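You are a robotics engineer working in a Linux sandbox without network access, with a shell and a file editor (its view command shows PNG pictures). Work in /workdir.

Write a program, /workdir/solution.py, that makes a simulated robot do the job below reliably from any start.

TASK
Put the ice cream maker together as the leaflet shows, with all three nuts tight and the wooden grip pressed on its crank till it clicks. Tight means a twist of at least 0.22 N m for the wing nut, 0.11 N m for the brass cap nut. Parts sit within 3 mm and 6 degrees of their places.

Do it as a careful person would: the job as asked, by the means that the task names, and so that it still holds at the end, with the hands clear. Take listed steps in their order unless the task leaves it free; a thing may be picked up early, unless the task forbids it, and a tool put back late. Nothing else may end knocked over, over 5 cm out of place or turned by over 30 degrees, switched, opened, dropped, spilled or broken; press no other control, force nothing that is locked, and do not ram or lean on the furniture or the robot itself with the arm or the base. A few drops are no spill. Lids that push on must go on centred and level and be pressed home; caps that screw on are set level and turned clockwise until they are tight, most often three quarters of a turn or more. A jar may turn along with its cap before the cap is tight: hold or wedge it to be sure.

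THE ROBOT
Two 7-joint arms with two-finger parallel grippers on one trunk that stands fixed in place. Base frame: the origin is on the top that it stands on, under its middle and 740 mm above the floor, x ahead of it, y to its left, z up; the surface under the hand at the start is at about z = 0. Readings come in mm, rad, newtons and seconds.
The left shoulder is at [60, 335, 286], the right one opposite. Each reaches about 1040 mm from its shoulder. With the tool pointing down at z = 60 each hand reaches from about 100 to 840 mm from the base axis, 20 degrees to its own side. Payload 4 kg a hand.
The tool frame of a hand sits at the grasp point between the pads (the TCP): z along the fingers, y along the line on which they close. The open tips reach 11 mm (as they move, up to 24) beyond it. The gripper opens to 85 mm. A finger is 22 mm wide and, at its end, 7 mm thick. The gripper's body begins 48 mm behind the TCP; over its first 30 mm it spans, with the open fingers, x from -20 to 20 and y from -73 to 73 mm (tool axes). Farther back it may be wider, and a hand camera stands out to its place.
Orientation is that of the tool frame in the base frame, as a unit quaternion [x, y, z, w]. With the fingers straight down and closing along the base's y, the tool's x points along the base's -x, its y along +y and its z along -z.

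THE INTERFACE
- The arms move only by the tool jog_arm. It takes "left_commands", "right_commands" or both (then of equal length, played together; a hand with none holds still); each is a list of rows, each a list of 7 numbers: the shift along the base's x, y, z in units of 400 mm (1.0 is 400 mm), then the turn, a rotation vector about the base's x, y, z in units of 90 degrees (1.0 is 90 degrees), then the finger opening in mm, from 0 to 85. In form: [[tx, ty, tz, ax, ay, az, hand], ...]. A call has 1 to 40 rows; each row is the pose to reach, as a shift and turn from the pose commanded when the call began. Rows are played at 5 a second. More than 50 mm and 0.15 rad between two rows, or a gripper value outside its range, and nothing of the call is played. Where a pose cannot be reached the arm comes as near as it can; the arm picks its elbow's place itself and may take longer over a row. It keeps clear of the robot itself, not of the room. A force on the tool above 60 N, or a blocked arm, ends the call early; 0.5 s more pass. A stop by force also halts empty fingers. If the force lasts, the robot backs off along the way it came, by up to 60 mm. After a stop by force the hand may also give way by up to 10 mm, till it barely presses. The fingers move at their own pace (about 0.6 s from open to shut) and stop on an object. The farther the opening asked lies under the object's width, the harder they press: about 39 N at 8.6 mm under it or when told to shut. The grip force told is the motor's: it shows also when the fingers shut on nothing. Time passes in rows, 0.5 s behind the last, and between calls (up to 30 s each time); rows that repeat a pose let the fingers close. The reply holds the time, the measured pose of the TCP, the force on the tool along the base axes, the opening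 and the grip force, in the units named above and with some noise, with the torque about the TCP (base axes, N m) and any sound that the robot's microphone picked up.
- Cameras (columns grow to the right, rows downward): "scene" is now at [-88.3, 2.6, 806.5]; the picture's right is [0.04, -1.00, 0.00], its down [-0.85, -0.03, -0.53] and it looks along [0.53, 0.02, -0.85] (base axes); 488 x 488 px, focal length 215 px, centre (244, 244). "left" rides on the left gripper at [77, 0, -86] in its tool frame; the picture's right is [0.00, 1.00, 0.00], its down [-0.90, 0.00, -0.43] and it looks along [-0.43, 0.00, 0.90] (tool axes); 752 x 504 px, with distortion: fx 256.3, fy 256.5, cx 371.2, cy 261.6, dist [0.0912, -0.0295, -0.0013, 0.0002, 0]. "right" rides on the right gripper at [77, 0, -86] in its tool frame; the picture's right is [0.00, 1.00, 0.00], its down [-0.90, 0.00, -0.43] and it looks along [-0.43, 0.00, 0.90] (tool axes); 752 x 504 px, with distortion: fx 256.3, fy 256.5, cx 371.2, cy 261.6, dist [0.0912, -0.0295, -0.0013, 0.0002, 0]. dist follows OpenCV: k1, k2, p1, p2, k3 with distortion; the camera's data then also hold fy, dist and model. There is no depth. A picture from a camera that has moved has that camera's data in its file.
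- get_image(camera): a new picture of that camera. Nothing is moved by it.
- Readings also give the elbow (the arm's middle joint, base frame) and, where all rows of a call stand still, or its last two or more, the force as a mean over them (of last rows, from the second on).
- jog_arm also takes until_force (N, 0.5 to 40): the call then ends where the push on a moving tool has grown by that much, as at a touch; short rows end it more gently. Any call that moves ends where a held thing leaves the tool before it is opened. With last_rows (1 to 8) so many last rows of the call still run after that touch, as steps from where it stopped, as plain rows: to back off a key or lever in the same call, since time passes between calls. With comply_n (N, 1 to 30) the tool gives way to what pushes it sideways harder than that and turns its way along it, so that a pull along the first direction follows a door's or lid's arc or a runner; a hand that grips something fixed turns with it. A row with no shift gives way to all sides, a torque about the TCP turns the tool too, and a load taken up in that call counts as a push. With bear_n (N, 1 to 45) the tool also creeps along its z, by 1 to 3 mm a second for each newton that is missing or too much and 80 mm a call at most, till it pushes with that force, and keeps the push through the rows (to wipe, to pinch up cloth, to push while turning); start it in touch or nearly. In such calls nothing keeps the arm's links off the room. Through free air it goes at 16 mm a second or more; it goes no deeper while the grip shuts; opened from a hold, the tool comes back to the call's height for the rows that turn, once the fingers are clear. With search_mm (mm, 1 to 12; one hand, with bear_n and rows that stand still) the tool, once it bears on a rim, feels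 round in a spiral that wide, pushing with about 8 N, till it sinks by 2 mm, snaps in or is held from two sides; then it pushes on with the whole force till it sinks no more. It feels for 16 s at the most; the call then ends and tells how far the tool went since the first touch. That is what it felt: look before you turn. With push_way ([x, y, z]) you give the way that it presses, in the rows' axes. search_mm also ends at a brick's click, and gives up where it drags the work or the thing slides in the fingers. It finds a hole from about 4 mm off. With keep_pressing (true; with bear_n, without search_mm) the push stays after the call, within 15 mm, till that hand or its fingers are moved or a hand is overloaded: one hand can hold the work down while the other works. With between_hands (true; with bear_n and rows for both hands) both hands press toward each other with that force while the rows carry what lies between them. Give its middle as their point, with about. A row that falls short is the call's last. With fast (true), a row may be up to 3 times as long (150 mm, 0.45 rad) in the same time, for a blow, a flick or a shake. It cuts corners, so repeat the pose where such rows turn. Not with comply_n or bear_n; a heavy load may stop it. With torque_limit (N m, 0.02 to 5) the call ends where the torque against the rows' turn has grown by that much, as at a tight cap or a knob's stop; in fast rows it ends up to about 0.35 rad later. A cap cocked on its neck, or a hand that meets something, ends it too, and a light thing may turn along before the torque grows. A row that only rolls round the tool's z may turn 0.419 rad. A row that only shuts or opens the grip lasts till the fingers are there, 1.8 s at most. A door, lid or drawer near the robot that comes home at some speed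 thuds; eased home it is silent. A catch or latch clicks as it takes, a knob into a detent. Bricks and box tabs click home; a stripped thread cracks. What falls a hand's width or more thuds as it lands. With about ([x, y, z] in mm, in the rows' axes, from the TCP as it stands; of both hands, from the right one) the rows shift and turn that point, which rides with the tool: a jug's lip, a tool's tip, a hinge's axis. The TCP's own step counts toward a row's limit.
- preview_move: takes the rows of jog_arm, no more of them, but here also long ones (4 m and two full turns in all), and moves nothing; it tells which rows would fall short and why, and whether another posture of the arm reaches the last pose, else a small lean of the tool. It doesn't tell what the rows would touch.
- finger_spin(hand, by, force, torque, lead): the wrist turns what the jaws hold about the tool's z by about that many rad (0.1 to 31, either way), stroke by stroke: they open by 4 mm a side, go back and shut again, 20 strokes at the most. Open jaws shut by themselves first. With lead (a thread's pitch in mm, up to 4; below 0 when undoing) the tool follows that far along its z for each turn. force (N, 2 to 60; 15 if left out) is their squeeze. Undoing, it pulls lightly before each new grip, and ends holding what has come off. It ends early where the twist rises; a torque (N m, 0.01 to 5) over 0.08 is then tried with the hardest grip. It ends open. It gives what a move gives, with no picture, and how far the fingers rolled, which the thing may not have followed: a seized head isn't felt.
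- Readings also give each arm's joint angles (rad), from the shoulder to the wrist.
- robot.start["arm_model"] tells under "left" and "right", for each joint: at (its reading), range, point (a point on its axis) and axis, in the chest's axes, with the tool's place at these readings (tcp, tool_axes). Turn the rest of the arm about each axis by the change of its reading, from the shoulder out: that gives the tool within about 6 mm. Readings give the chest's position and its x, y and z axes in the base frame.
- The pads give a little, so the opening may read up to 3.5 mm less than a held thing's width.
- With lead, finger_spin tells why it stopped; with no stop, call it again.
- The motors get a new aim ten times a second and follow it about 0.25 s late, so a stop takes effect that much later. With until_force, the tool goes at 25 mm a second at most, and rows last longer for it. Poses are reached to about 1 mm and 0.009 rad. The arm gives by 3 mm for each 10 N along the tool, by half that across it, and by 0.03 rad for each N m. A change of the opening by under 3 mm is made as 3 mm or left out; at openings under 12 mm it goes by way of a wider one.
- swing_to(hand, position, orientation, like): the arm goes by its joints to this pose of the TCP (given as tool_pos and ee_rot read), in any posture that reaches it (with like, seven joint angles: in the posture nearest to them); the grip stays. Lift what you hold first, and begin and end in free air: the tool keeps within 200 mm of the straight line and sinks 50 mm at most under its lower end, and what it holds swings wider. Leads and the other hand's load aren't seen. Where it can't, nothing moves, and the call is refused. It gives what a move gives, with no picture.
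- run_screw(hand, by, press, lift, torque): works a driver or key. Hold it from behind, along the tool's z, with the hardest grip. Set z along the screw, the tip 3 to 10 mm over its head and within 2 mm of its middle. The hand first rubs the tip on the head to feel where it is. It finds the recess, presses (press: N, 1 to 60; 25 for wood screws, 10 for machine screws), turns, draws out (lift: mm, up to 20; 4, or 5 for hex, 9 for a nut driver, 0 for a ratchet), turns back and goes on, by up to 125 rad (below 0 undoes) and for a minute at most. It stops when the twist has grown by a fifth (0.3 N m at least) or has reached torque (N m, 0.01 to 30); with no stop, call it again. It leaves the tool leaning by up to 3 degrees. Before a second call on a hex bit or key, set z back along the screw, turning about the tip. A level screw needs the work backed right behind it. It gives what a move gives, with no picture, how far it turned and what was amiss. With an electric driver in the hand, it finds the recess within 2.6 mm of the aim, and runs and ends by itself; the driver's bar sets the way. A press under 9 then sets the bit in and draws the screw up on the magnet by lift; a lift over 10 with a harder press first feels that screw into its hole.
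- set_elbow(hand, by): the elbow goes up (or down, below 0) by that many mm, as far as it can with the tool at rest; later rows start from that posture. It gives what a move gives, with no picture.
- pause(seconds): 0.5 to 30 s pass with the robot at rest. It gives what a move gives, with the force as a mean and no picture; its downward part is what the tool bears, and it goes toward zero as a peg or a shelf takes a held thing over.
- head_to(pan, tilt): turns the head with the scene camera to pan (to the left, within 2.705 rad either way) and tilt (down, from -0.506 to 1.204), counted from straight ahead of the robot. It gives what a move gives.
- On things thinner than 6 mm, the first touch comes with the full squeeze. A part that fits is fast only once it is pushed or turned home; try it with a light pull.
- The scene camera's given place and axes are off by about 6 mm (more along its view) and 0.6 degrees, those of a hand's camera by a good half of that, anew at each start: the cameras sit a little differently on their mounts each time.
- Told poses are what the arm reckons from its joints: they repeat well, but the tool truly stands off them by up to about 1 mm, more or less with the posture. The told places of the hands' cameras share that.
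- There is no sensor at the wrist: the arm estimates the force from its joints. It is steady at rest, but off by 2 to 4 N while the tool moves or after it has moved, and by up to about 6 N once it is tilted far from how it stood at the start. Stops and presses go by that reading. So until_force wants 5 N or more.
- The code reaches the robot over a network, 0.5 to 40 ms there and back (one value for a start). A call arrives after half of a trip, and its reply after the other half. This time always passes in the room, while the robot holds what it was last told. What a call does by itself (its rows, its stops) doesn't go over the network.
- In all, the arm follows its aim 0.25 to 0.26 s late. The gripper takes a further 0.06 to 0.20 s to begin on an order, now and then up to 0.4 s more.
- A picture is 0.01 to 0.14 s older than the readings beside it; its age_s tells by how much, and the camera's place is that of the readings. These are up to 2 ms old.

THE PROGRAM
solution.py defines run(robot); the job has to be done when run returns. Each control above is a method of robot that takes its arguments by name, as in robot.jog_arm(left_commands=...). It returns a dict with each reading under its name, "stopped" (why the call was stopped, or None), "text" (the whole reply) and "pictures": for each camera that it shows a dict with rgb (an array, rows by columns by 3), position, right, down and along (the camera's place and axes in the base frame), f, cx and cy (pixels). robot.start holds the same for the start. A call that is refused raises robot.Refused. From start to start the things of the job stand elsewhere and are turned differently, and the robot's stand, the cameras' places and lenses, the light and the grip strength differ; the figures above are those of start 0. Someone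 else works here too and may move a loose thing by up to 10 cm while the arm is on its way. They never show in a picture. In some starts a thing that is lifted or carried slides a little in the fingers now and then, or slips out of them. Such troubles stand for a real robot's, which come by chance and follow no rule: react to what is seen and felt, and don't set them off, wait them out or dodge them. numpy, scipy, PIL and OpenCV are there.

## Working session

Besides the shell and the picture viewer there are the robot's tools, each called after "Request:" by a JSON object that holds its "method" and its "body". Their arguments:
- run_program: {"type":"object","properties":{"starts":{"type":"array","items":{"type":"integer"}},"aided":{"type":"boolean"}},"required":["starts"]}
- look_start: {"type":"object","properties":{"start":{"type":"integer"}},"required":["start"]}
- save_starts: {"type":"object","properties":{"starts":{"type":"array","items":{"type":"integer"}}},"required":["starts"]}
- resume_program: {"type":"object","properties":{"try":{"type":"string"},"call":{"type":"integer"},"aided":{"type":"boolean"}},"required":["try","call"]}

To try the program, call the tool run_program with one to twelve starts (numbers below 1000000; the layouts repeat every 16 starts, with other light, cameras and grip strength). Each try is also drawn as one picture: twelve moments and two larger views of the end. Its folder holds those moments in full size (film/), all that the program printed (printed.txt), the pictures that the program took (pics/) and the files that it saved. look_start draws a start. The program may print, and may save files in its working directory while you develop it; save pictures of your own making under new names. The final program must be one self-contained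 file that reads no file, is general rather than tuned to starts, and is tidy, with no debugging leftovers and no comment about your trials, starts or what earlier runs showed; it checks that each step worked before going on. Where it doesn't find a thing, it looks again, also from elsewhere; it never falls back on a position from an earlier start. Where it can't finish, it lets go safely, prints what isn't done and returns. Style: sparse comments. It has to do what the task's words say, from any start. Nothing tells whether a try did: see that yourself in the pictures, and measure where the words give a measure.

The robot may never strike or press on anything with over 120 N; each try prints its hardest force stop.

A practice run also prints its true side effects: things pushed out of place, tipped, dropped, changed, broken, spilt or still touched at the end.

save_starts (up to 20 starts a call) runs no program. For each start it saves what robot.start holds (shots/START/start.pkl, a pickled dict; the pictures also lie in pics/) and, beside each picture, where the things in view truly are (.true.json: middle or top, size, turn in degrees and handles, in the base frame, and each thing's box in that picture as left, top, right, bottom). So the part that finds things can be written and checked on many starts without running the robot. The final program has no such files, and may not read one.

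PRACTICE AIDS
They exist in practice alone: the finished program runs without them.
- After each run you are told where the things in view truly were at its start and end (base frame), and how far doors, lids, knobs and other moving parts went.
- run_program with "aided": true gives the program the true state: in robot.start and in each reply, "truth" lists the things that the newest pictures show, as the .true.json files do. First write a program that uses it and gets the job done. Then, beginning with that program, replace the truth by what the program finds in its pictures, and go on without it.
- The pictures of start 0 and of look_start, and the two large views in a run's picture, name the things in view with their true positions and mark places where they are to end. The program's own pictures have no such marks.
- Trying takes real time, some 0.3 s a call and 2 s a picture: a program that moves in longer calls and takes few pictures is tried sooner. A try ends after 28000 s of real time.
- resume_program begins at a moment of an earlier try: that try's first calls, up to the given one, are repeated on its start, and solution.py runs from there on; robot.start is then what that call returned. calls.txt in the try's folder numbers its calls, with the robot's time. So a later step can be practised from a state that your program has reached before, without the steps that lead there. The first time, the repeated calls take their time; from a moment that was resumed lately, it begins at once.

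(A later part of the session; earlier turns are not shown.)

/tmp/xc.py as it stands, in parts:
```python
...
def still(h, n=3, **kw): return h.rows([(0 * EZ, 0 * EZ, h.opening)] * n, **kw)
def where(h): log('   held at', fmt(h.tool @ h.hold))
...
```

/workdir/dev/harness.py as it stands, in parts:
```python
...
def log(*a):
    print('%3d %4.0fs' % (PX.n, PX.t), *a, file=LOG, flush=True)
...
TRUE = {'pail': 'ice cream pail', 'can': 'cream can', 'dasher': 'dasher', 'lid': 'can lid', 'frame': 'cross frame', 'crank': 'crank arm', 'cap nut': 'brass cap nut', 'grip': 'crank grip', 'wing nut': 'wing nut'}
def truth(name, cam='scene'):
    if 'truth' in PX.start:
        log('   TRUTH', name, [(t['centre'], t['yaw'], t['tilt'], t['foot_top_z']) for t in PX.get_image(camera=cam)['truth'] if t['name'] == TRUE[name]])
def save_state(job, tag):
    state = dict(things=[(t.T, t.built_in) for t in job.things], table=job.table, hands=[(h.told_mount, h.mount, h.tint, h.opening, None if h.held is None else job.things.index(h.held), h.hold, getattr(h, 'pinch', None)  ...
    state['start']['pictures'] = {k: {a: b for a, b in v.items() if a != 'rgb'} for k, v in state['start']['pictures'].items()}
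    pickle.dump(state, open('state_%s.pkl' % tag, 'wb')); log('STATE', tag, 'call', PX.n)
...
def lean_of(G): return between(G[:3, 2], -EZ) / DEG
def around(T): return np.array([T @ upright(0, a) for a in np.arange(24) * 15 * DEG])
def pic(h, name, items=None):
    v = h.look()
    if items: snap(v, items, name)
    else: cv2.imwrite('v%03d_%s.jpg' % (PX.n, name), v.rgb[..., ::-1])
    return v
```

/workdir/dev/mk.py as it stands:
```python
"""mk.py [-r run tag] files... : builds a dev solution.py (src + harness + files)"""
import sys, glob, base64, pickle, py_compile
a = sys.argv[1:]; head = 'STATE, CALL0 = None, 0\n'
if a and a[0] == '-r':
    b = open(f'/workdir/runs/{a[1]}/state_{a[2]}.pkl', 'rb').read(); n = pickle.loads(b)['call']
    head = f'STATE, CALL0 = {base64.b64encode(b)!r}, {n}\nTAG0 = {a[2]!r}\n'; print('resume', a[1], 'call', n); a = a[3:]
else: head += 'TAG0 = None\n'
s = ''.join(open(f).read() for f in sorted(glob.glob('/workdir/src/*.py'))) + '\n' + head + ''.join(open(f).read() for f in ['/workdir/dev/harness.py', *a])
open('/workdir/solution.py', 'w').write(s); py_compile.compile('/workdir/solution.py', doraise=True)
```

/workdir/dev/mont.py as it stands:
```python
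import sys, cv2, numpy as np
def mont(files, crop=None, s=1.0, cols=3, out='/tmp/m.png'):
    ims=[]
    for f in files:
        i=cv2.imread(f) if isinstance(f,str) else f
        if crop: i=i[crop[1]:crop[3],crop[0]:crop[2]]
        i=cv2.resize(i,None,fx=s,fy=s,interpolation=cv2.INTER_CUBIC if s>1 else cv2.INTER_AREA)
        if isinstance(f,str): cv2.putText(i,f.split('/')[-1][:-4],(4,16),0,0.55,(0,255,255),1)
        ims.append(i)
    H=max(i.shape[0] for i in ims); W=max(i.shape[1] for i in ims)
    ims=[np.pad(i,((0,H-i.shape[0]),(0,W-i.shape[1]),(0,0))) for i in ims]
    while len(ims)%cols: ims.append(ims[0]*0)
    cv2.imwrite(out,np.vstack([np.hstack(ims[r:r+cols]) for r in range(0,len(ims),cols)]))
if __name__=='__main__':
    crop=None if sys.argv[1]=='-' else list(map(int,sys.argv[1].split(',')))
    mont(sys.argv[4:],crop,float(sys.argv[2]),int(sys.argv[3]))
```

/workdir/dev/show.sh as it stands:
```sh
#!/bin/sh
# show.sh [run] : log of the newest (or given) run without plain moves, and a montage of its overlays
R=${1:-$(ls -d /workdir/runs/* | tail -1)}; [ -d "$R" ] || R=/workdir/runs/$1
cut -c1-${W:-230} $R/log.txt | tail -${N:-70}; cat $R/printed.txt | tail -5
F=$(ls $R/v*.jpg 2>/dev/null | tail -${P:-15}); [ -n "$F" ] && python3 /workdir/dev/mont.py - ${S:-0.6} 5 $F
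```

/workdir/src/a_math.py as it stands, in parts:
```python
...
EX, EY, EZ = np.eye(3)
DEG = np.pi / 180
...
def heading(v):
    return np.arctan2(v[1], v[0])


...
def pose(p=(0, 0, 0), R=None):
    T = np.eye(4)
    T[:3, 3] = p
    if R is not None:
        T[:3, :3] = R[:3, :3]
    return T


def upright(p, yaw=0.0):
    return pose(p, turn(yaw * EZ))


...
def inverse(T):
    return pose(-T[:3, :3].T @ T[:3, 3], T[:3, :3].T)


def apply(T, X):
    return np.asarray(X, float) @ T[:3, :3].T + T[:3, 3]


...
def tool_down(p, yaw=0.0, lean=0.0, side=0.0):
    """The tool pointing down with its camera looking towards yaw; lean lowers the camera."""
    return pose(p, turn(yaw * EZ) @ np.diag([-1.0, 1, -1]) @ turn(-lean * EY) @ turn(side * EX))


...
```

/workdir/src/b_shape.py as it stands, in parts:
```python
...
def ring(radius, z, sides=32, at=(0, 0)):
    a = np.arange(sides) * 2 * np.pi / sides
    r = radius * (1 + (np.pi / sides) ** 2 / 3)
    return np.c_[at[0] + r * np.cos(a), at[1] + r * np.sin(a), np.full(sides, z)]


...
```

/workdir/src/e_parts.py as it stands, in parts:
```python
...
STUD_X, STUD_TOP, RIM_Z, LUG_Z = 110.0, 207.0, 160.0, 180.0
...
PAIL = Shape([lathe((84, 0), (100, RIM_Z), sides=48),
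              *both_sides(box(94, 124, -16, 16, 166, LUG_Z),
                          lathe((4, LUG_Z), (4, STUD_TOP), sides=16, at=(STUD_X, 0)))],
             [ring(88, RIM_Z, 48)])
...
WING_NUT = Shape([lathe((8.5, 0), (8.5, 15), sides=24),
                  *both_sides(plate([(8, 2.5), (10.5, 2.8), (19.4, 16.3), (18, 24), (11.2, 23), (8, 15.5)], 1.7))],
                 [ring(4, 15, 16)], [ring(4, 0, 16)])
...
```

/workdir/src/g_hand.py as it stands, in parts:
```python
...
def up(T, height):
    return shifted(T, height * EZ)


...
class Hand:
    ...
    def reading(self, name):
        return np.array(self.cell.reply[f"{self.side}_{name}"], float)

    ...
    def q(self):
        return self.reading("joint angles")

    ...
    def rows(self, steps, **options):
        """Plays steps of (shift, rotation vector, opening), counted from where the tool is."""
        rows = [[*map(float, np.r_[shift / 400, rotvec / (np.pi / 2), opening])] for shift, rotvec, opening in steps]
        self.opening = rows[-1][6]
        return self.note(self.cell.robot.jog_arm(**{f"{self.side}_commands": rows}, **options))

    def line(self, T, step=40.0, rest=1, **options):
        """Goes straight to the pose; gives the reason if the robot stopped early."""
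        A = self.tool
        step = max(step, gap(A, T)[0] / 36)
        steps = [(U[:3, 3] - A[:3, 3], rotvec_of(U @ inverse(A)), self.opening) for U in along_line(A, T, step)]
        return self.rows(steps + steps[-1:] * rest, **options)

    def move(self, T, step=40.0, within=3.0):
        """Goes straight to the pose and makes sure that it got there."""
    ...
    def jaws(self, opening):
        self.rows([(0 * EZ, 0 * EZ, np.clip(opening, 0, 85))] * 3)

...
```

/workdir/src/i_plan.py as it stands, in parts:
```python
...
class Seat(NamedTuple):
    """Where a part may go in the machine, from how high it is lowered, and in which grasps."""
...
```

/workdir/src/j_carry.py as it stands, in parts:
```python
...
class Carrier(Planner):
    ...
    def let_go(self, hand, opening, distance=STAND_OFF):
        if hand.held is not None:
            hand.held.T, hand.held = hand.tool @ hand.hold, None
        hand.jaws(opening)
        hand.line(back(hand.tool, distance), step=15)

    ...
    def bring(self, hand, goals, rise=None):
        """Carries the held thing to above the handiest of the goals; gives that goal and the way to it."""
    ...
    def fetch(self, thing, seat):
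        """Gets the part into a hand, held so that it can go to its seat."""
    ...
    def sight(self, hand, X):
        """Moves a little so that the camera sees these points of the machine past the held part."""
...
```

View /tmp/m.png

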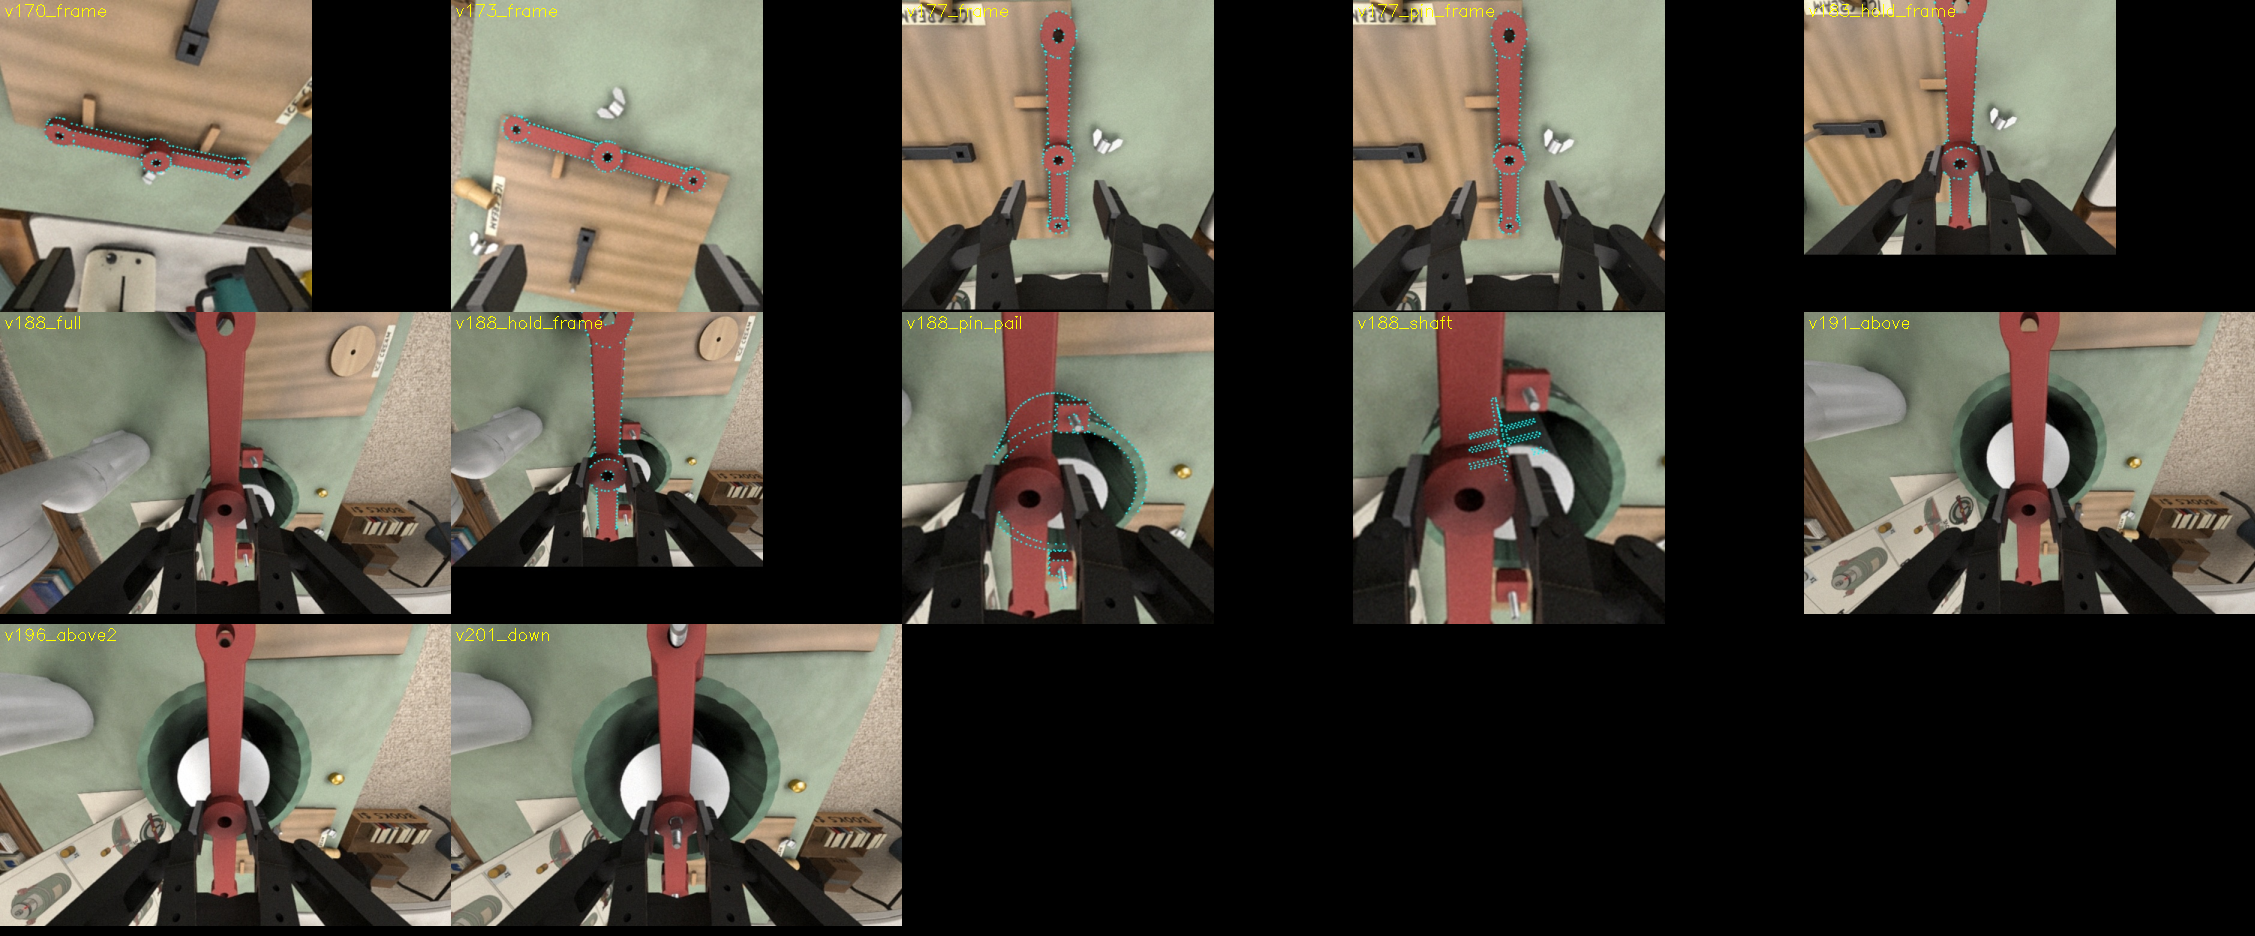

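```bash
cd /workdir; cat > /tmp/x10.py <<'EOF'
def go(c):
    h = [h for h in c.hands if h.held][0]
    still(h, 8, bear_n=12); where(h); truth('frame')
    c.let_go(h, 55); c.frame.built_in = True; c.frame.T = c.pail.T @ pose([0, 0, 180]); truth('frame'); save_state(c, 'frame')
    nut = c.wing_nuts[0]
    seat = Seat(around(c.pail.T @ pose([STUD_X, 0, STUD_TOP])), 30, lambda G, p: lean_of(G) < 5 and p.width < 20)
    h = c.fetch(nut, seat); truth('wing nut', h.side)
    goal, way = c.bring(h, seat.poses, seat.rise); save_state(c, 'nut_held')
EOF
python3 dev/mk.py -r 022_start26 frame_down /tmp/xc.py /tmp/x10.py; tail -3 runs/022_start26/calls.txt
```

```text
resume 022_start26 call 201
199 421.1 s get_image
200 421.8 s jog_arm
201 421.9 s get_image
```

Request:
{"method": "resume_program", "body": {"try": "022_start26", "call": 201, "aided": true}}

```text
start 26: the program ran to its end; ended at 598 s after 97 calls; force stops 0; side effects: ic wing0 is still touched; picture: runs/023_start26/film.png
truly, at the start (base frame, mm): ice cream pail middle [311.0, -170.0, 104.0], turned 135.0 degrees; cream can middle [135.0, -48.0, 78.0], turned 133.0 degrees; dasher middle [330.0, 24.0, 32.0], turned 75.0 degrees; can lid middle [498.0, -294.0, 21.0], turned 135.0 degrees; cross frame middle [674.0, -339.0, 29.0], turned 44.0 degrees; crank arm middle [569.0, -234.0, 26.0], turned 135.0 degrees; wing nut middle [721.0, -374.0, 8.0], turned 110.0 degrees; wing nut middle [655.0, -130.0, 16.0], turned 25.0 degrees; brass cap nut middle [534.0, -43.0, 10.0], turned -162.0 degrees; crank grip middle [717.0, -167.0, 16.0], turned 45.0 degrees; ice cream maker leaflet middle [370.0, -550.0, 133.0], turned 139.0 degrees
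truly, at the end (base frame, mm): ice cream pail middle [311.0, -170.0, 104.0], turned 135.0 degrees; cream can middle [311.0, -169.0, 89.0], turned -94.0 degrees; dasher middle [311.0, -170.0, 123.0], turned -120.0 degrees; can lid middle [311.0, -171.0, 166.0], turned -120.0 degrees; cross frame middle [312.0, -170.0, 192.0], turned 135.0 degrees; crank arm middle [569.0, -234.0, 26.0], turned 135.0 degrees; wing nut middle [390.0, -248.0, 249.0], turned -29.0 degrees; wing nut middle [655.0, -130.0, 16.0], turned 25.0 degrees; brass cap nut middle [534.0, -43.0, 10.0], turned -162.0 degrees; crank grip middle [717.0, -167.0, 16.0], turned 45.0 degrees; ice cream parts board middle [590.0, -272.0, 9.0], turned 135.0 degrees; ice cream maker leaflet middle [370.0, -550.0, 133.0], turned 139.0 degrees
truly, parts that move: toaster browning dial turns from 0 (shut) to 250 (open) degrees: 100 at the start, 100 to 100 on the way, 100 at the end; toaster cancel button slides from 0 (shut) to 2 (open) mm: -0 at the start, -0 to -0 on the way, -0 at the end; toaster lever slides from 0 (shut) to 76 (open) mm: -0 at the start, -0 to -0 on the way, -0 at the end
```

```bash
cd /workdir; dev/show.sh
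```

```text
202  424s      jog_arm r {'bear_n': 12} [312.1, -169.4, 209.2] F [-3.3, -3.0, 9.9] Mz 0.19 w 33.2  
202  424s    held at [ 311.6 -168.9  181.5] z[ 0.004 -0.004  1.   ] yaw -44.7
203  424s    TRUTH frame [([312.0, -170.0, 192.0], 135.0, 0, [181.0, 204.0])]
206  428s    TRUTH frame [([312.0, -170.0, 192.0], 135.0, 0, [181.0, 204.0])]
206  428s STATE frame call 206
212  440s study wing nut -> [1] [ 708.5 -378.8   10.3] z[ 0.935  0.351 -0.048] yaw 110.6 like 0.83 
215  446s study wing nut -> [2] [ 708.6 -378.5   11. ] z[ 0.938  0.344 -0.034] yaw 110.2 like 0.78 0.82 
215  446s plan wing nut -> [5] right cost 9.0 lean 2/-1 pinch [ 0.  0. 17.] w38 at [ 0.   0.  18.6] [ 720.4 -384.     8.5] z[-0.866 -0.5    0.   ] yaw -60.0 
219  452s study wing nut -> [3] [ 708.5 -378.8   12.8] z[ 0.931  0.347 -0.115] yaw 110.6 like 0.83 0.81 0.80 
219  452s pinpoint wing nut -> None [ 708.9 -377.8   10.2] z[ 0.937  0.329 -0.114] yaw 109.5 
223  456s study wing nut -> [3] [ 708.7 -378.2    9.8] z[ 0.934  0.358 -0.02 ] yaw 110.9 like 0.80 0.77 0.74 
223  456s pinpoint wing nut -> None [ 708.9 -378.2    8.8] z[ 0.933  0.358 -0.02 ] yaw 111.0 
227  460s study wing nut -> [3] [ 708.8 -378.8   10.3] z[ 0.922  0.383 -0.059] yaw 112.3 like 0.79 0.78 0.80 
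227  460s pinpoint wing nut -> None [ 709.2 -378.9    9.4] z[ 0.919  0.389 -0.058] yaw 112.7 
229  465s      jog_arm r {'until_force': 8} [726.4, -373.0, 27.2] F [-0.5, -0.7, 1.6] Mz 0.09 w 58.5  
233  469s check_hold -> . wing nut pinch at [-0.4  0.  18.7] axis [-1.    -0.007 -0.017] w 39.3 sup 0.88 
233  469s pick wing nut -> True  (3.1s)
237  481s check_hold -> . wing nut pinch at [-0.4  0.  18.7] axis [-1.    -0.012  0.001] w 39.3 sup 0.83 
239  485s      jog_arm r {'until_force': 6} [706.2, -392.3, 28.3] F [0.1, -0.3, 3.0] Mz 0.01 w 39.3  
247  499s study wing nut -> [1] [ 719.4 -383.9    9.6] z[-0.887 -0.461 -0.018] yaw -62.6 like 0.81 
252  511s study wing nut -> [2] [ 720.1 -385.6    9.4] z[-0.906 -0.422  0.039] yaw -65.0 like 0.82 0.83 
252  511s plan wing nut -> [5] right cost 5.9 lean 58/1 pinch [ 0.  0. 17.] w38 at [-6.5  0.  18.6] [ 710. -390.    0.] z[0. 0. 1.] yaw 120.0 
259  524s study wing nut -> [3] [ 719.5 -385.6    9. ] z[-0.891 -0.448  0.068] yaw -63.2 like 0.79 0.81 0.74 
259  524s pinpoint wing nut -> None [ 719.8 -386.     8.5] z[-0.895 -0.441  0.067] yaw -63.7 
262  530s      jog_arm r {'until_force': 8} [694.0, -398.7, 25.8] F [-0.5, -1.7, 0.4] Mz 0.21 w 58.5  
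266  534s check_hold -> . wing nut pinch at [-6.6 -0.1 19.5] axis [-0.524  0.01  -0.851] w 38.8 sup 0.84 
266  534s pick wing nut -> True  
272  546s check_hold -> . wing nut pinch at [-6.7  0.  19.4] axis [-0.518  0.014 -0.855] w 38.8 sup 0.86 
274  550s      jog_arm r {'until_force': 6} [696.5, -398.2, 31.1] F [-1.9, -0.6, 5.5] Mz 0.08 w 38.8  
282  565s study wing nut -> [1] [ 710.4 -390.7   -0. ] z[ 0.035 -0.014  0.999] yaw 119.1 like 0.67 
285  572s study wing nut -> [2] [ 710.5 -391.1    1.8] z[0.029 0.018 0.999] yaw 119.9 like 0.68 0.71 
285  572s plan wing nut -> [5] right cost 0.2 lean 0/0 pinch [0. 0. 9.] w17 at [ 0.   0.  18.3] final 
289  577s study wing nut -> [3] [ 710.8 -391.     1.7] z[0.007 0.014 1.   ] yaw 119.2 like 0.66 0.69 0.68 
289  577s pinpoint wing nut -> None [ 710.4 -390.1    0. ] z[-0.001  0.     1.   ] yaw 119.1 
291  582s      jog_arm r {'until_force': 8} [710.4, -390.0, 27.7] F [0.0, -0.7, 1.6] Mz 0.21 w 37.6  
295  586s check_hold -> . wing nut pinch at [ 0.1 -0.  18.5] axis [ 0.012 -0.001 -1.   ] w 16.3 sup 0.81 
295  586s pick wing nut -> True  
296  586s    TRUTH wing nut [([710.0, -390.0, 62.0], 119.0, 0, [50.0, 74.0]), ([655.0, -130.0, 16.0], 25.0, 90, [8.0, 25.0])]
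298  598s STATE nut_held call 298
```

View /tmp/m.png

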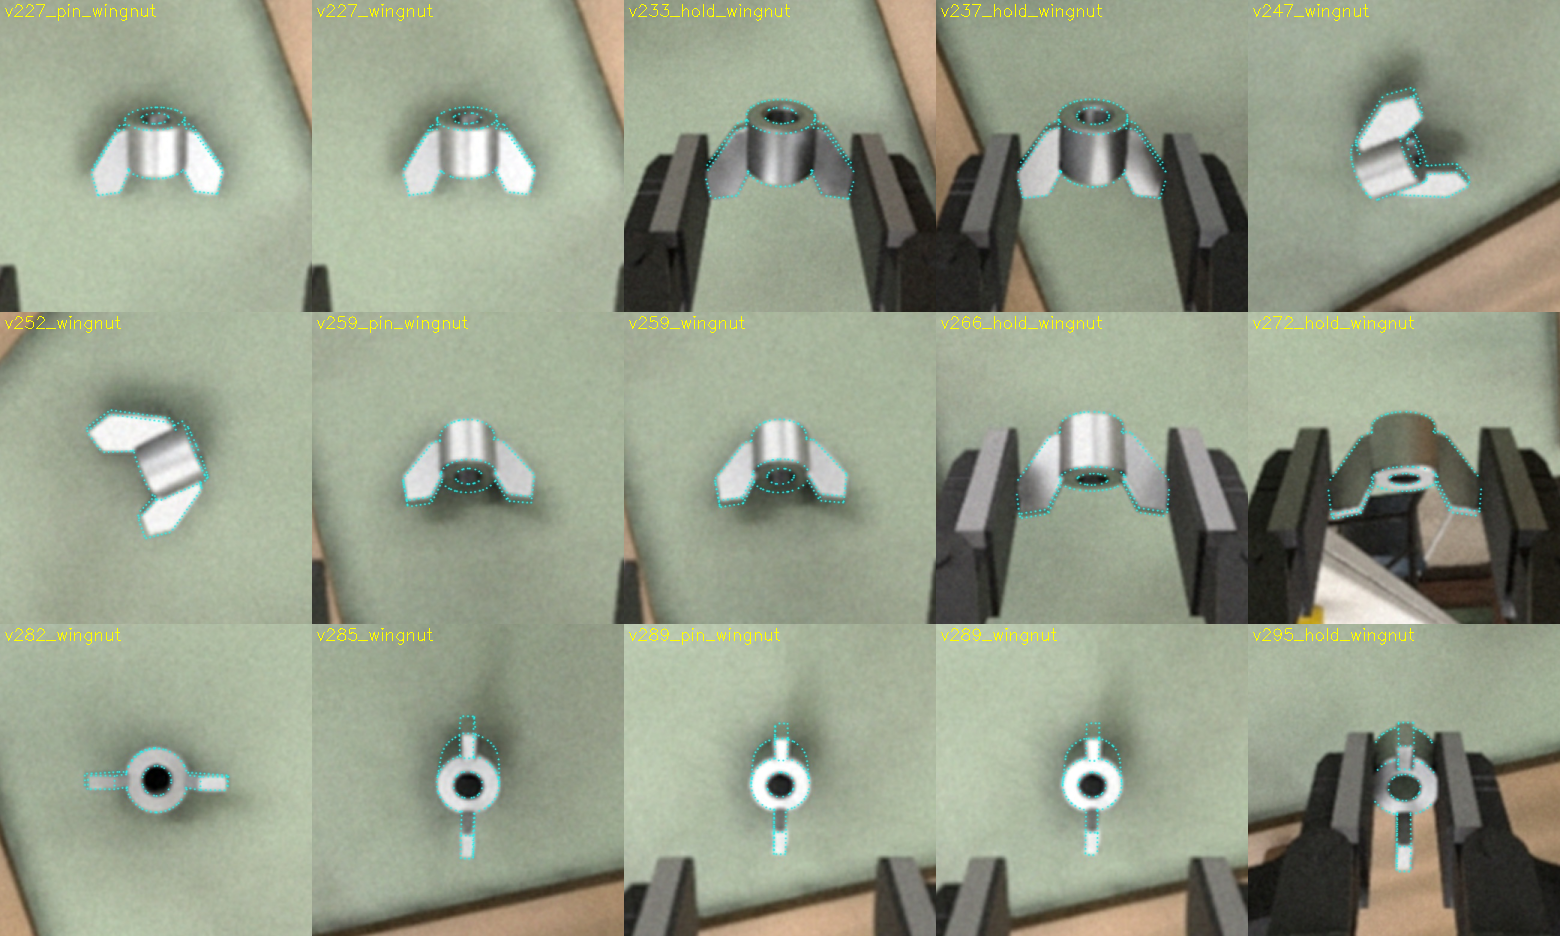

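```bash
cd /workdir; cat > /tmp/x11.py <<'EOF'
def spin(h, angle, dz=0, n=None, **kw):
    n = n or int(abs(angle) / 0.2) + 1; z = h.tool[:3, 2]
    return h.rows([(dz * k / n * EZ, angle * k / n * z, h.opening) for k in range(1, n + 1)] + [(dz * EZ, angle * z, h.opening)], **kw)
def go(c):
    h = [h for h in c.hands if h.held][0]
    stud = lambda: apply(c.pail.T, [STUD_X, 0, STUD_TOP])
    log('q', h.q)
    v = c.sight(h, apply(c.pail.T, ring(3, 207, 4, (110, 0))))
    cv2.imwrite('v%03d_full.jpg' % PX.n, v.rgb[..., ::-1])
    goal = upright(stud(), heading((h.tool @ h.hold)[:3, 0]))
    tool = goal @ inverse(h.hold)
    h.move(up(tool, 8), within=1); pic(h, 'above', [(WING_NUT, h.tool @ h.hold), (PAIL, c.pail.T)]); truth('wing nut', h.side)
    h.line(up(tool, -20), step=1, until_force=6); where(h); truth('wing nut', h.side); pic(h, 'down', [(WING_NUT, h.tool @ h.hold), (PAIL, c.pail.T)])
    still(h, 5, bear_n=6); where(h); log('q', h.q)
    save_state(c, 'nut_on')
    for k in range(2):
        spin(h, np.pi / 2, bear_n=6); where(h); truth('wing nut', h.side); log('q', h.q)
    pic(h, 'turned', [(WING_NUT, h.tool @ h.hold), (PAIL, c.pail.T)])
EOF
sed -i 's/^def spin(h/def twist(h/; s/  spin(h/  twist(h/' /tmp/x11.py
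python3 dev/mk.py -r 023_start26 nut_held /tmp/xc.py /tmp/x11.py
```

```text
resume 023_start26 call 298
```

Request:
{"method": "resume_program", "body": {"try": "023_start26", "call": 298, "aided": true}}

```text
start 26: the program ran to its end; ended at 617 s after 19 calls; force stops 0; side effects: ic wing0 is still touched; picture: runs/024_start26/film.png
truly, at the start (base frame, mm): ice cream pail middle [311.0, -170.0, 104.0], turned 135.0 degrees; cream can middle [135.0, -48.0, 78.0], turned 133.0 degrees; dasher middle [330.0, 24.0, 32.0], turned 75.0 degrees; can lid middle [498.0, -294.0, 21.0], turned 135.0 degrees; cross frame middle [674.0, -339.0, 29.0], turned 44.0 degrees; crank arm middle [569.0, -234.0, 26.0], turned 135.0 degrees; wing nut middle [721.0, -374.0, 8.0], turned 110.0 degrees; wing nut middle [655.0, -130.0, 16.0], turned 25.0 degrees; brass cap nut middle [534.0, -43.0, 10.0], turned -162.0 degrees; crank grip middle [717.0, -167.0, 16.0], turned 45.0 degrees; ice cream maker leaflet middle [370.0, -550.0, 133.0], turned 139.0 degrees
truly, at the end (base frame, mm): ice cream pail middle [311.0, -170.0, 104.0], turned 135.0 degrees; cream can middle [311.0, -170.0, 89.0], turned -94.0 degrees; can lid middle [311.0, -171.0, 166.0], turned -121.0 degrees; cross frame middle [312.0, -170.0, 192.0], turned 135.0 degrees; crank arm middle [569.0, -234.0, 26.0], turned 135.0 degrees; wing nut middle [389.0, -248.0, 212.0], turned 151.0 degrees; wing nut middle [655.0, -130.0, 16.0], turned 25.0 degrees; brass cap nut middle [534.0, -43.0, 10.0], turned -162.0 degrees; crank grip middle [717.0, -167.0, 16.0], turned 45.0 degrees; ice cream parts board middle [590.0, -272.0, 9.0], turned 135.0 degrees; ice cream maker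 leaflet middle [370.0, -550.0, 133.0], turned 139.0 degrees
```

```bash
cd /workdir; dev/show.sh
```

```text
298    0s q [ 0.2  0.1 -0.1  1.9 -0.   1.2  2.4]
301  600s check_hold -> . wing nut pinch at [ 0.1 -0.  18.5] axis [ 0.007 -0.007 -1.   ] w 16.3 sup 0.81 
301  600s pinpoint pail -> None [ 311.3 -169.3   -0. ] z[ 0.    -0.002  1.   ] yaw -45.0 
306  603s    TRUTH wing nut [([389.0, -249.0, 227.0], -29.0, 0, [214.0, 239.0]), ([655.0, -130.0, 16.0], 25.0, 90, [8.0, 25.0])]
307  607s      jog_arm r {'until_force': 6} [389.0, -247.5, 228.1] F [-1.0, 0.1, 1.2] Mz 0.11 w 16.3 row 18 (right hand): the force on the tool changed by as much as was asked; 's line, as far along as the tool  
307  607s    held at [ 388.7 -247.5  200.6] z[-0.    -0.001  1.   ] yaw -29.6
308  607s    TRUTH wing nut [([389.0, -248.0, 213.0], -29.0, 0, [201.0, 225.0]), ([655.0, -130.0, 16.0], 25.0, 90, [8.0, 25.0])]
311  610s      jog_arm r {'bear_n': 6} [389.0, -247.5, 228.1] F [-3.9, -0.4, 6.1] Mz 0.11 w 16.3  
311  610s    held at [ 388.7 -247.5  200.6] z[ 0.001 -0.002  1.   ] yaw -29.6
311  610s q [ 0.2  0.2 -0.   1.9  0.   1.   2.4]
311  610s STATE nut_on call 311
312  613s      jog_arm r {'bear_n': 6} [389.2, -247.5, 227.7] F [-1.1, -2.2, 5.3] Mz 0.18 w 16.3  
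312  613s    held at [ 388.8 -247.6  200.2] z[0.014 0.012 1.   ] yaw -119.4
313  613s    TRUTH wing nut [([389.0, -248.0, 212.0], -119.0, 0, [200.0, 224.0]), ([655.0, -130.0, 16.0], 25.0, 90, [8.0, 25.0])]
313  613s q [ 0.4  0.2  0.1  1.9 -0.   1.   0.9]
314  616s      jog_arm r {'bear_n': 6} [389.4, -247.4, 227.4] F [0.0, -1.9, 4.9] Mz 0.09 w 16.3  
314  616s    held at [ 388.9 -247.5  199.9] z[0.028 0.005 1.   ] yaw 150.5
315  616s    TRUTH wing nut [([389.0, -248.0, 212.0], 152.0, 0, [200.0, 224.0]), ([655.0, -130.0, 16.0], 25.0, 90, [8.0, 25.0])]
315  616s q [ 0.5  0.2  0.3  1.9 -0.1  1.  -0.7]
```

View /tmp/m.png

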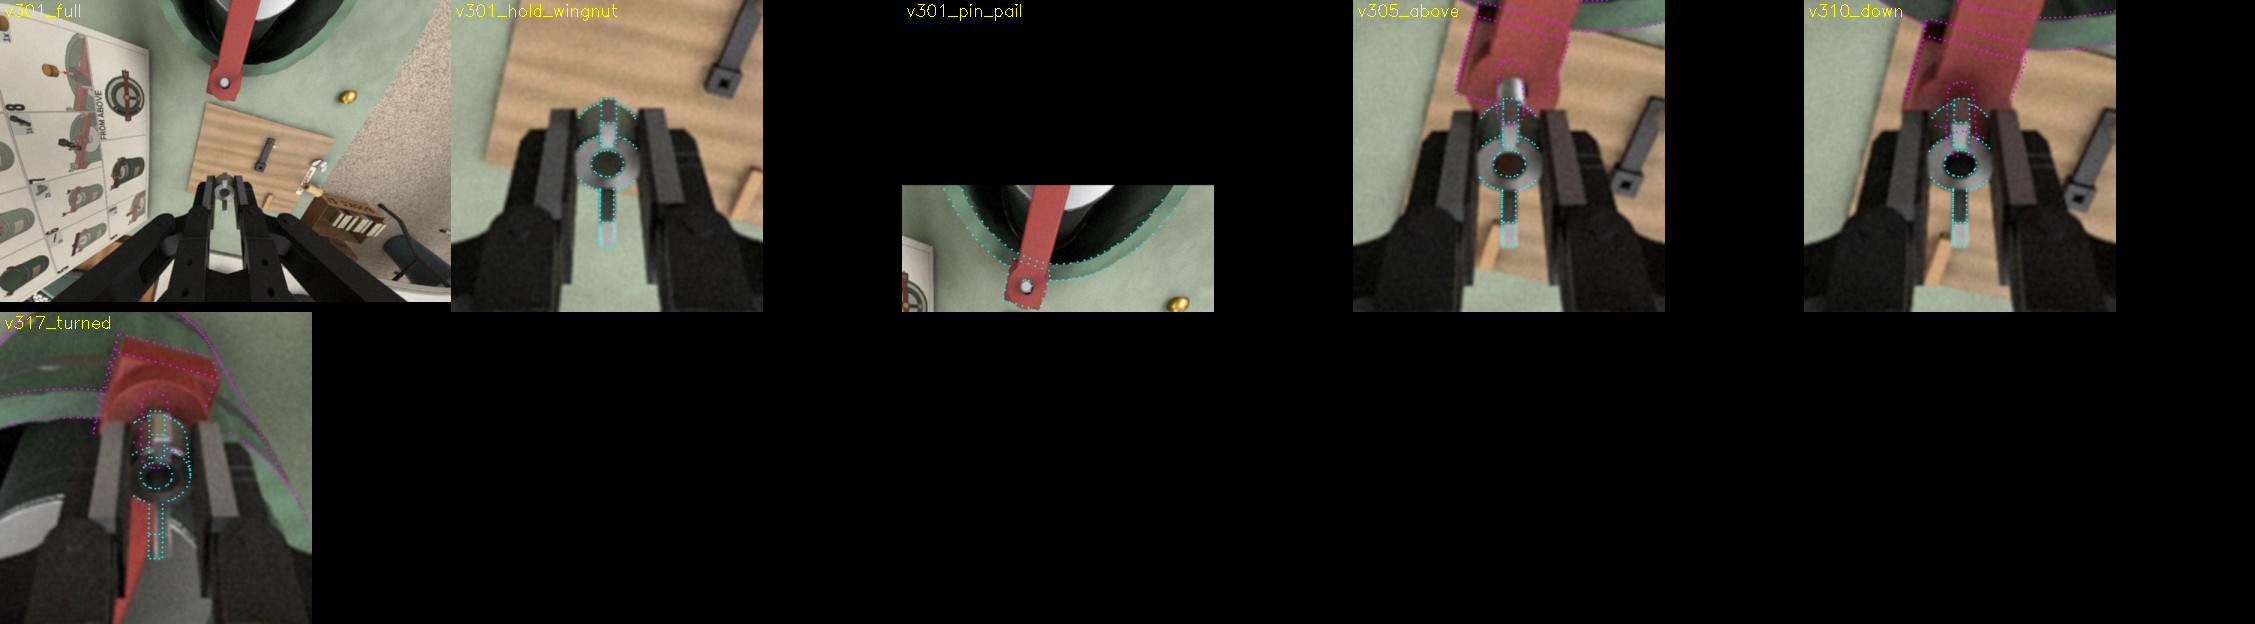

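```bash
cd /workdir; cat >> /tmp/xc.py <<'EOF'
def twist(h, angle, dz=0, step=0.2, **kw):
    n = int(abs(angle) / step) + 1; z = -EZ
    return h.rows([(dz * k / n * EZ, angle * k / n * z, h.opening) for k in range(1, n + 1)] + [(dz * EZ, angle * z, h.opening)], **kw)
def nut_truth(h, name='wing nut'):
    return [(t['centre'], t['yaw'], t['tilt'], t['foot_top_z']) for t in PX.get_image(camera=h.side)['truth'] if t['name'] == TRUE[name] and t['centre'][2] > 150]
EOF
cat > /tmp/x12.py <<'EOF'
def go(c):
    h = [h for h in c.hands if h.held][0]
    A = h.tool; A = tool_down(A[:3, 3] + [0, 0, 0.5], heading(-A[:3, 0])); h.held = None
    for k in range(20):
        h.line(A, rest=1)
        h.jaws(0); m0 = h.reading('moment')[2]; f0 = h.reading('wrist_force')
        s = twist(h, np.pi, -0.65, 0.14, torque_limit=0.15)
        log('stroke', k, 'm0', m0, 'f0', f0, nut_truth(h), 'q7', h.q[6])
        if s: break
        h.jaws(50)
        twist(h, -np.pi, 0, 0.4); A = up(A, -0.65)
        if k == 9: save_state(c, 'nut_half')
    log(c.reply['text'][:600])
    save_state(c, 'nut_stop')
    for k in range(10):
        twist(h, 0.05); log('step', k, heading(-h.tool[:3, 0]) / DEG, h.reading('moment').round(2).tolist(), nut_truth(h), [v for k, v in c.reply.items() if 'sound' in k])
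    pic(h, 'end')
EOF
python3 dev/mk.py -r 024_start26 nut_on /tmp/xc.py /tmp/x12.py
```

```text
resume 024_start26 call 311
```

Request:
{"method": "resume_program", "body": {"try": "024_start26", "call": 311, "aided": true}}

```text
start 26: the program ran to its end; ended at 669 s after 44 calls; force stops 0; side effects: ic wing0 is still touched; picture: runs/025_start26/film.png
truly, at the start (base frame, mm): ice cream pail middle [311.0, -170.0, 104.0], turned 135.0 degrees; cream can middle [135.0, -48.0, 78.0], turned 133.0 degrees; dasher middle [330.0, 24.0, 32.0], turned 75.0 degrees; can lid middle [498.0, -294.0, 21.0], turned 135.0 degrees; cross frame middle [674.0, -339.0, 29.0], turned 44.0 degrees; crank arm middle [569.0, -234.0, 26.0], turned 135.0 degrees; wing nut middle [721.0, -374.0, 8.0], turned 110.0 degrees; wing nut middle [655.0, -130.0, 16.0], turned 25.0 degrees; brass cap nut middle [534.0, -43.0, 10.0], turned -162.0 degrees; crank grip middle [717.0, -167.0, 16.0], turned 45.0 degrees; ice cream maker leaflet middle [370.0, -550.0, 133.0], turned 139.0 degrees
truly, at the end (base frame, mm): ice cream pail middle [311.0, -170.0, 104.0], turned 135.0 degrees; cream can middle [311.0, -170.0, 89.0], turned -94.0 degrees; can lid middle [311.0, -171.0, 166.0], turned -120.0 degrees; cross frame middle [312.0, -170.0, 192.0], turned 135.0 degrees; crank arm middle [569.0, -234.0, 26.0], turned 135.0 degrees; wing nut middle [389.0, -248.0, 210.0], turned 7.0 degrees; wing nut middle [655.0, -130.0, 16.0], turned 25.0 degrees; brass cap nut middle [534.0, -43.0, 10.0], turned -162.0 degrees; crank grip middle [717.0, -167.0, 16.0], turned 45.0 degrees; ice cream parts board middle [590.0, -272.0, 9.0], turned 135.0 degrees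; ice cream maker leaflet middle [370.0, -550.0, 133.0], turned 139.0 degrees
```

```bash
cd /workdir; W=330 dev/show.sh
```

```text
314  618s      jog_arm r {'torque_limit': 0.15} [389.0, -247.5, 227.4] F [-3.8, -0.7, 4.2] Mz 0.22 w 16.3  
315  618s stroke 0 m0 0.11 f0 [-3.   0.1  4.1] [([389.0, -248.0, 212.0], 151.0, 0, [200.0, 224.0])] q7 -0.661
320  634s      jog_arm r {'torque_limit': 0.15} [389.0, -247.5, 226.3] F [-0.9, -1.1, 0.0] Mz 0.08 w 16.8  
321  634s stroke 1 m0 0.1 f0 [-0.3 -3.3  0.1] [([389.0, -248.0, 211.0], -28.0, 0, [199.0, 223.0])] q7 -0.983
326  646s      jog_arm r {'torque_limit': 0.15} [389.6, -247.8, 226.4] F [3.2, -0.9, -0.9] Mz 0.0 w 16.8  
327  646s stroke 2 m0 0.14 f0 [ 0.5 -1.3  0.7] [([389.0, -248.0, 211.0], 151.0, 0, [199.0, 223.0])] q7 -1.103
332  658s      jog_arm r {'torque_limit': 0.15} [389.1, -247.4, 225.6] F [0.2, -1.3, 1.0] Mz 0.13 w 16.3 row 16 (right hand): the torque grew by the amount asked; the commanded pose is now the measured one 
333  658s stroke 3 m0 0.1 f0 [-1.3 -0.5  0.5] [([389.0, -248.0, 210.0], 36.0, 0, [198.0, 222.0])] q7 -0.248
333  658s time: 658.2
left_tool_pos: [299.7, 469.9, 420.2]
left_ee_rot: [-0.247, 0.969, 0.0, 0.001]
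left_wrist_force: [-0.1, -1.1, 1.0]
left_moment: [0.35, -0.01, 0.01]
left_width: 85.2
left_grasp_force: 0.0
left_joint angles: [0.923, -0.323, 1.035, 1.602, 0.279, 1.702, 2.768]
left_elbow: [-9.9, 436.8, 687.0]
right_tool_pos: [389.1, -247.4, 225.6]
right_ee_rot: [0.952, 0.307, -0.002, -0.003]
right_wrist_force: [0.2, -1.3, 1.0]
right_moment: [0.12, 0.0, 0.13]
right_width: 16.3
right_grasp_force: 44.3
right_joint angles: [-0.731, 0.531, -1.393, 1.922, 0.56, 1.18, -0.248]
right_elbow: [208.0, -476.0, 652.0
333  658s STATE nut_stop call 333
335  659s step 0 -147.11701705277272 [0.31, -0.22, 0.03] [([389.0, -248.0, 210.0], 33.0, 0, [198.0, 222.0])] []
337  660s step 1 -150.09241721685228 [0.17, -0.19, 0.08] [([389.0, -248.0, 210.0], 30.0, 0, [198.0, 222.0])] []
339  661s step 2 -152.81639839594257 [0.2, -0.04, 0.2] [([389.0, -248.0, 210.0], 28.0, 0, [198.0, 222.0])] []
341  662s step 3 -155.7619702951499 [0.2, 0.13, -0.11] [([389.0, -248.0, 210.0], 24.0, 0, [198.0, 222.0])] []
343  663s step 4 -158.54886035965015 [0.09, 0.03, 0.09] [([389.0, -248.0, 210.0], 22.0, 0, [198.0, 222.0])] []
345  664s step 5 -161.47077175545317 [0.15, 0.04, 0.3] [([389.0, -248.0, 210.0], 19.0, 0, [198.0, 222.0])] []
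347  665s step 6 -164.12869376736094 [0.17, -0.1, 0.15] [([389.0, -248.0, 210.0], 16.0, 0, [198.0, 222.0])] []
349  666s step 7 -166.90158567735946 [0.15, -0.26, -0.05] [([389.0, -248.0, 210.0], 13.0, 0, [198.0, 222.0])] []
351  667s step 8 -170.12976787899572 [0.15, -0.03, 0.1] [([389.0, -248.0, 210.0], 10.0, 0, [198.0, 222.0])] []
353  668s step 9 -172.88993822149789 [0.1, 0.05, 0.3] [([389.0, -248.0, 210.0], 7.0, 0, [198.0, 222.0])] []
```

```bash
cd /workdir; cat > /tmp/x13.py <<'EOF'
def go(c):
    h = c.hands[1]; h.held = None
    h.jaws(50)
    for k in range(3):
        c.reply = c.robot.pause(seconds=1); log('pause', h.q[6], h.reading('moment').tolist(), c.reply['text'][-300:].replace('\n', ' | ') if k == 0 else '')
    for k in range(3):
        still(h, 1); log('still', h.q[6], h.reading('moment').tolist())
    out = []
    for k in range(16):
        twist(h, -0.025); out.append((round(h.q[6], 3), float(h.reading('moment')[2])))
    log(out); out = []
    for k in range(16):
        twist(h, 0.025); out.append((round(h.q[6], 3), float(h.reading('moment')[2])))
    log(out)
    A = h.tool; A = tool_down(A[:3, 3], heading(-A[:3, 0]) + np.pi)
    twist(h, -np.pi, 0, 0.4)
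    for k in range(20):
        h.line(A, rest=1)
        h.jaws(0); m0 = h.reading('moment')[2]; f0 = h.reading('wrist_force')
        s = twist(h, np.pi, -0.62, 0.14, torque_limit=0.45)
        log('stroke', k, 'm0', m0, 'f0', f0, nut_truth(h), 'q7', h.q[6])
        if s: break
        h.jaws(50)
        twist(h, -np.pi, 0, 0.4); A = up(A, -0.62)
        if k > 5: save_state(c, 'nut_%d' % k)
    save_state(c, 'nut_stop')
    for k in range(10):
        twist(h, 0.05); log('step', k, heading(-h.tool[:3, 0]) / DEG, h.reading('moment').round(2).tolist(), nut_truth(h), [v for k, v in c.reply.items() if 'sound' in k])
    pic(h, 'end')
EOF
python3 dev/mk.py -r 025_start26 nut_stop /tmp/xc.py /tmp/x13.py
```

```text
resume 025_start26 call 333
```

Request:
{"method": "resume_program", "body": {"try": "025_start26", "call": 333, "aided": true}}

```text
start 26: the program ran to its end; ended at 825 s after 114 calls; force stops 0; side effects: ic wing0 is still touched; picture: runs/026_start26/film.png
truly, at the start (base frame, mm): ice cream pail middle [311.0, -170.0, 104.0], turned 135.0 degrees; cream can middle [135.0, -48.0, 78.0], turned 133.0 degrees; dasher middle [330.0, 24.0, 32.0], turned 75.0 degrees; can lid middle [498.0, -294.0, 21.0], turned 135.0 degrees; cross frame middle [674.0, -339.0, 29.0], turned 44.0 degrees; crank arm middle [569.0, -234.0, 26.0], turned 135.0 degrees; wing nut middle [721.0, -374.0, 8.0], turned 110.0 degrees; wing nut middle [655.0, -130.0, 16.0], turned 25.0 degrees; brass cap nut middle [534.0, -43.0, 10.0], turned -162.0 degrees; crank grip middle [717.0, -167.0, 16.0], turned 45.0 degrees; ice cream maker leaflet middle [370.0, -550.0, 133.0], turned 139.0 degrees
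truly, at the end (base frame, mm): ice cream pail middle [312.0, -170.0, 104.0], turned 135.0 degrees; cream can middle [311.0, -170.0, 89.0], turned -94.0 degrees; dasher middle [312.0, -170.0, 123.0], turned -120.0 degrees; can lid middle [312.0, -171.0, 166.0], turned -120.0 degrees; cross frame middle [312.0, -171.0, 192.0], turned 135.0 degrees; crank arm middle [569.0, -234.0, 26.0], turned 135.0 degrees; wing nut middle [389.0, -248.0, 205.0], turned -53.0 degrees; wing nut middle [655.0, -130.0, 16.0], turned 25.0 degrees; brass cap nut middle [534.0, -43.0, 10.0], turned -162.0 degrees; crank grip middle [717.0, -167.0, 16.0], turned 45.0 degrees; ice cream parts board middle [590.0, -272.0, 9.0], turned 135.0 degrees; ice cream maker leaflet middle [370.0, -550.0, 133.0], turned 139.0 degrees
```

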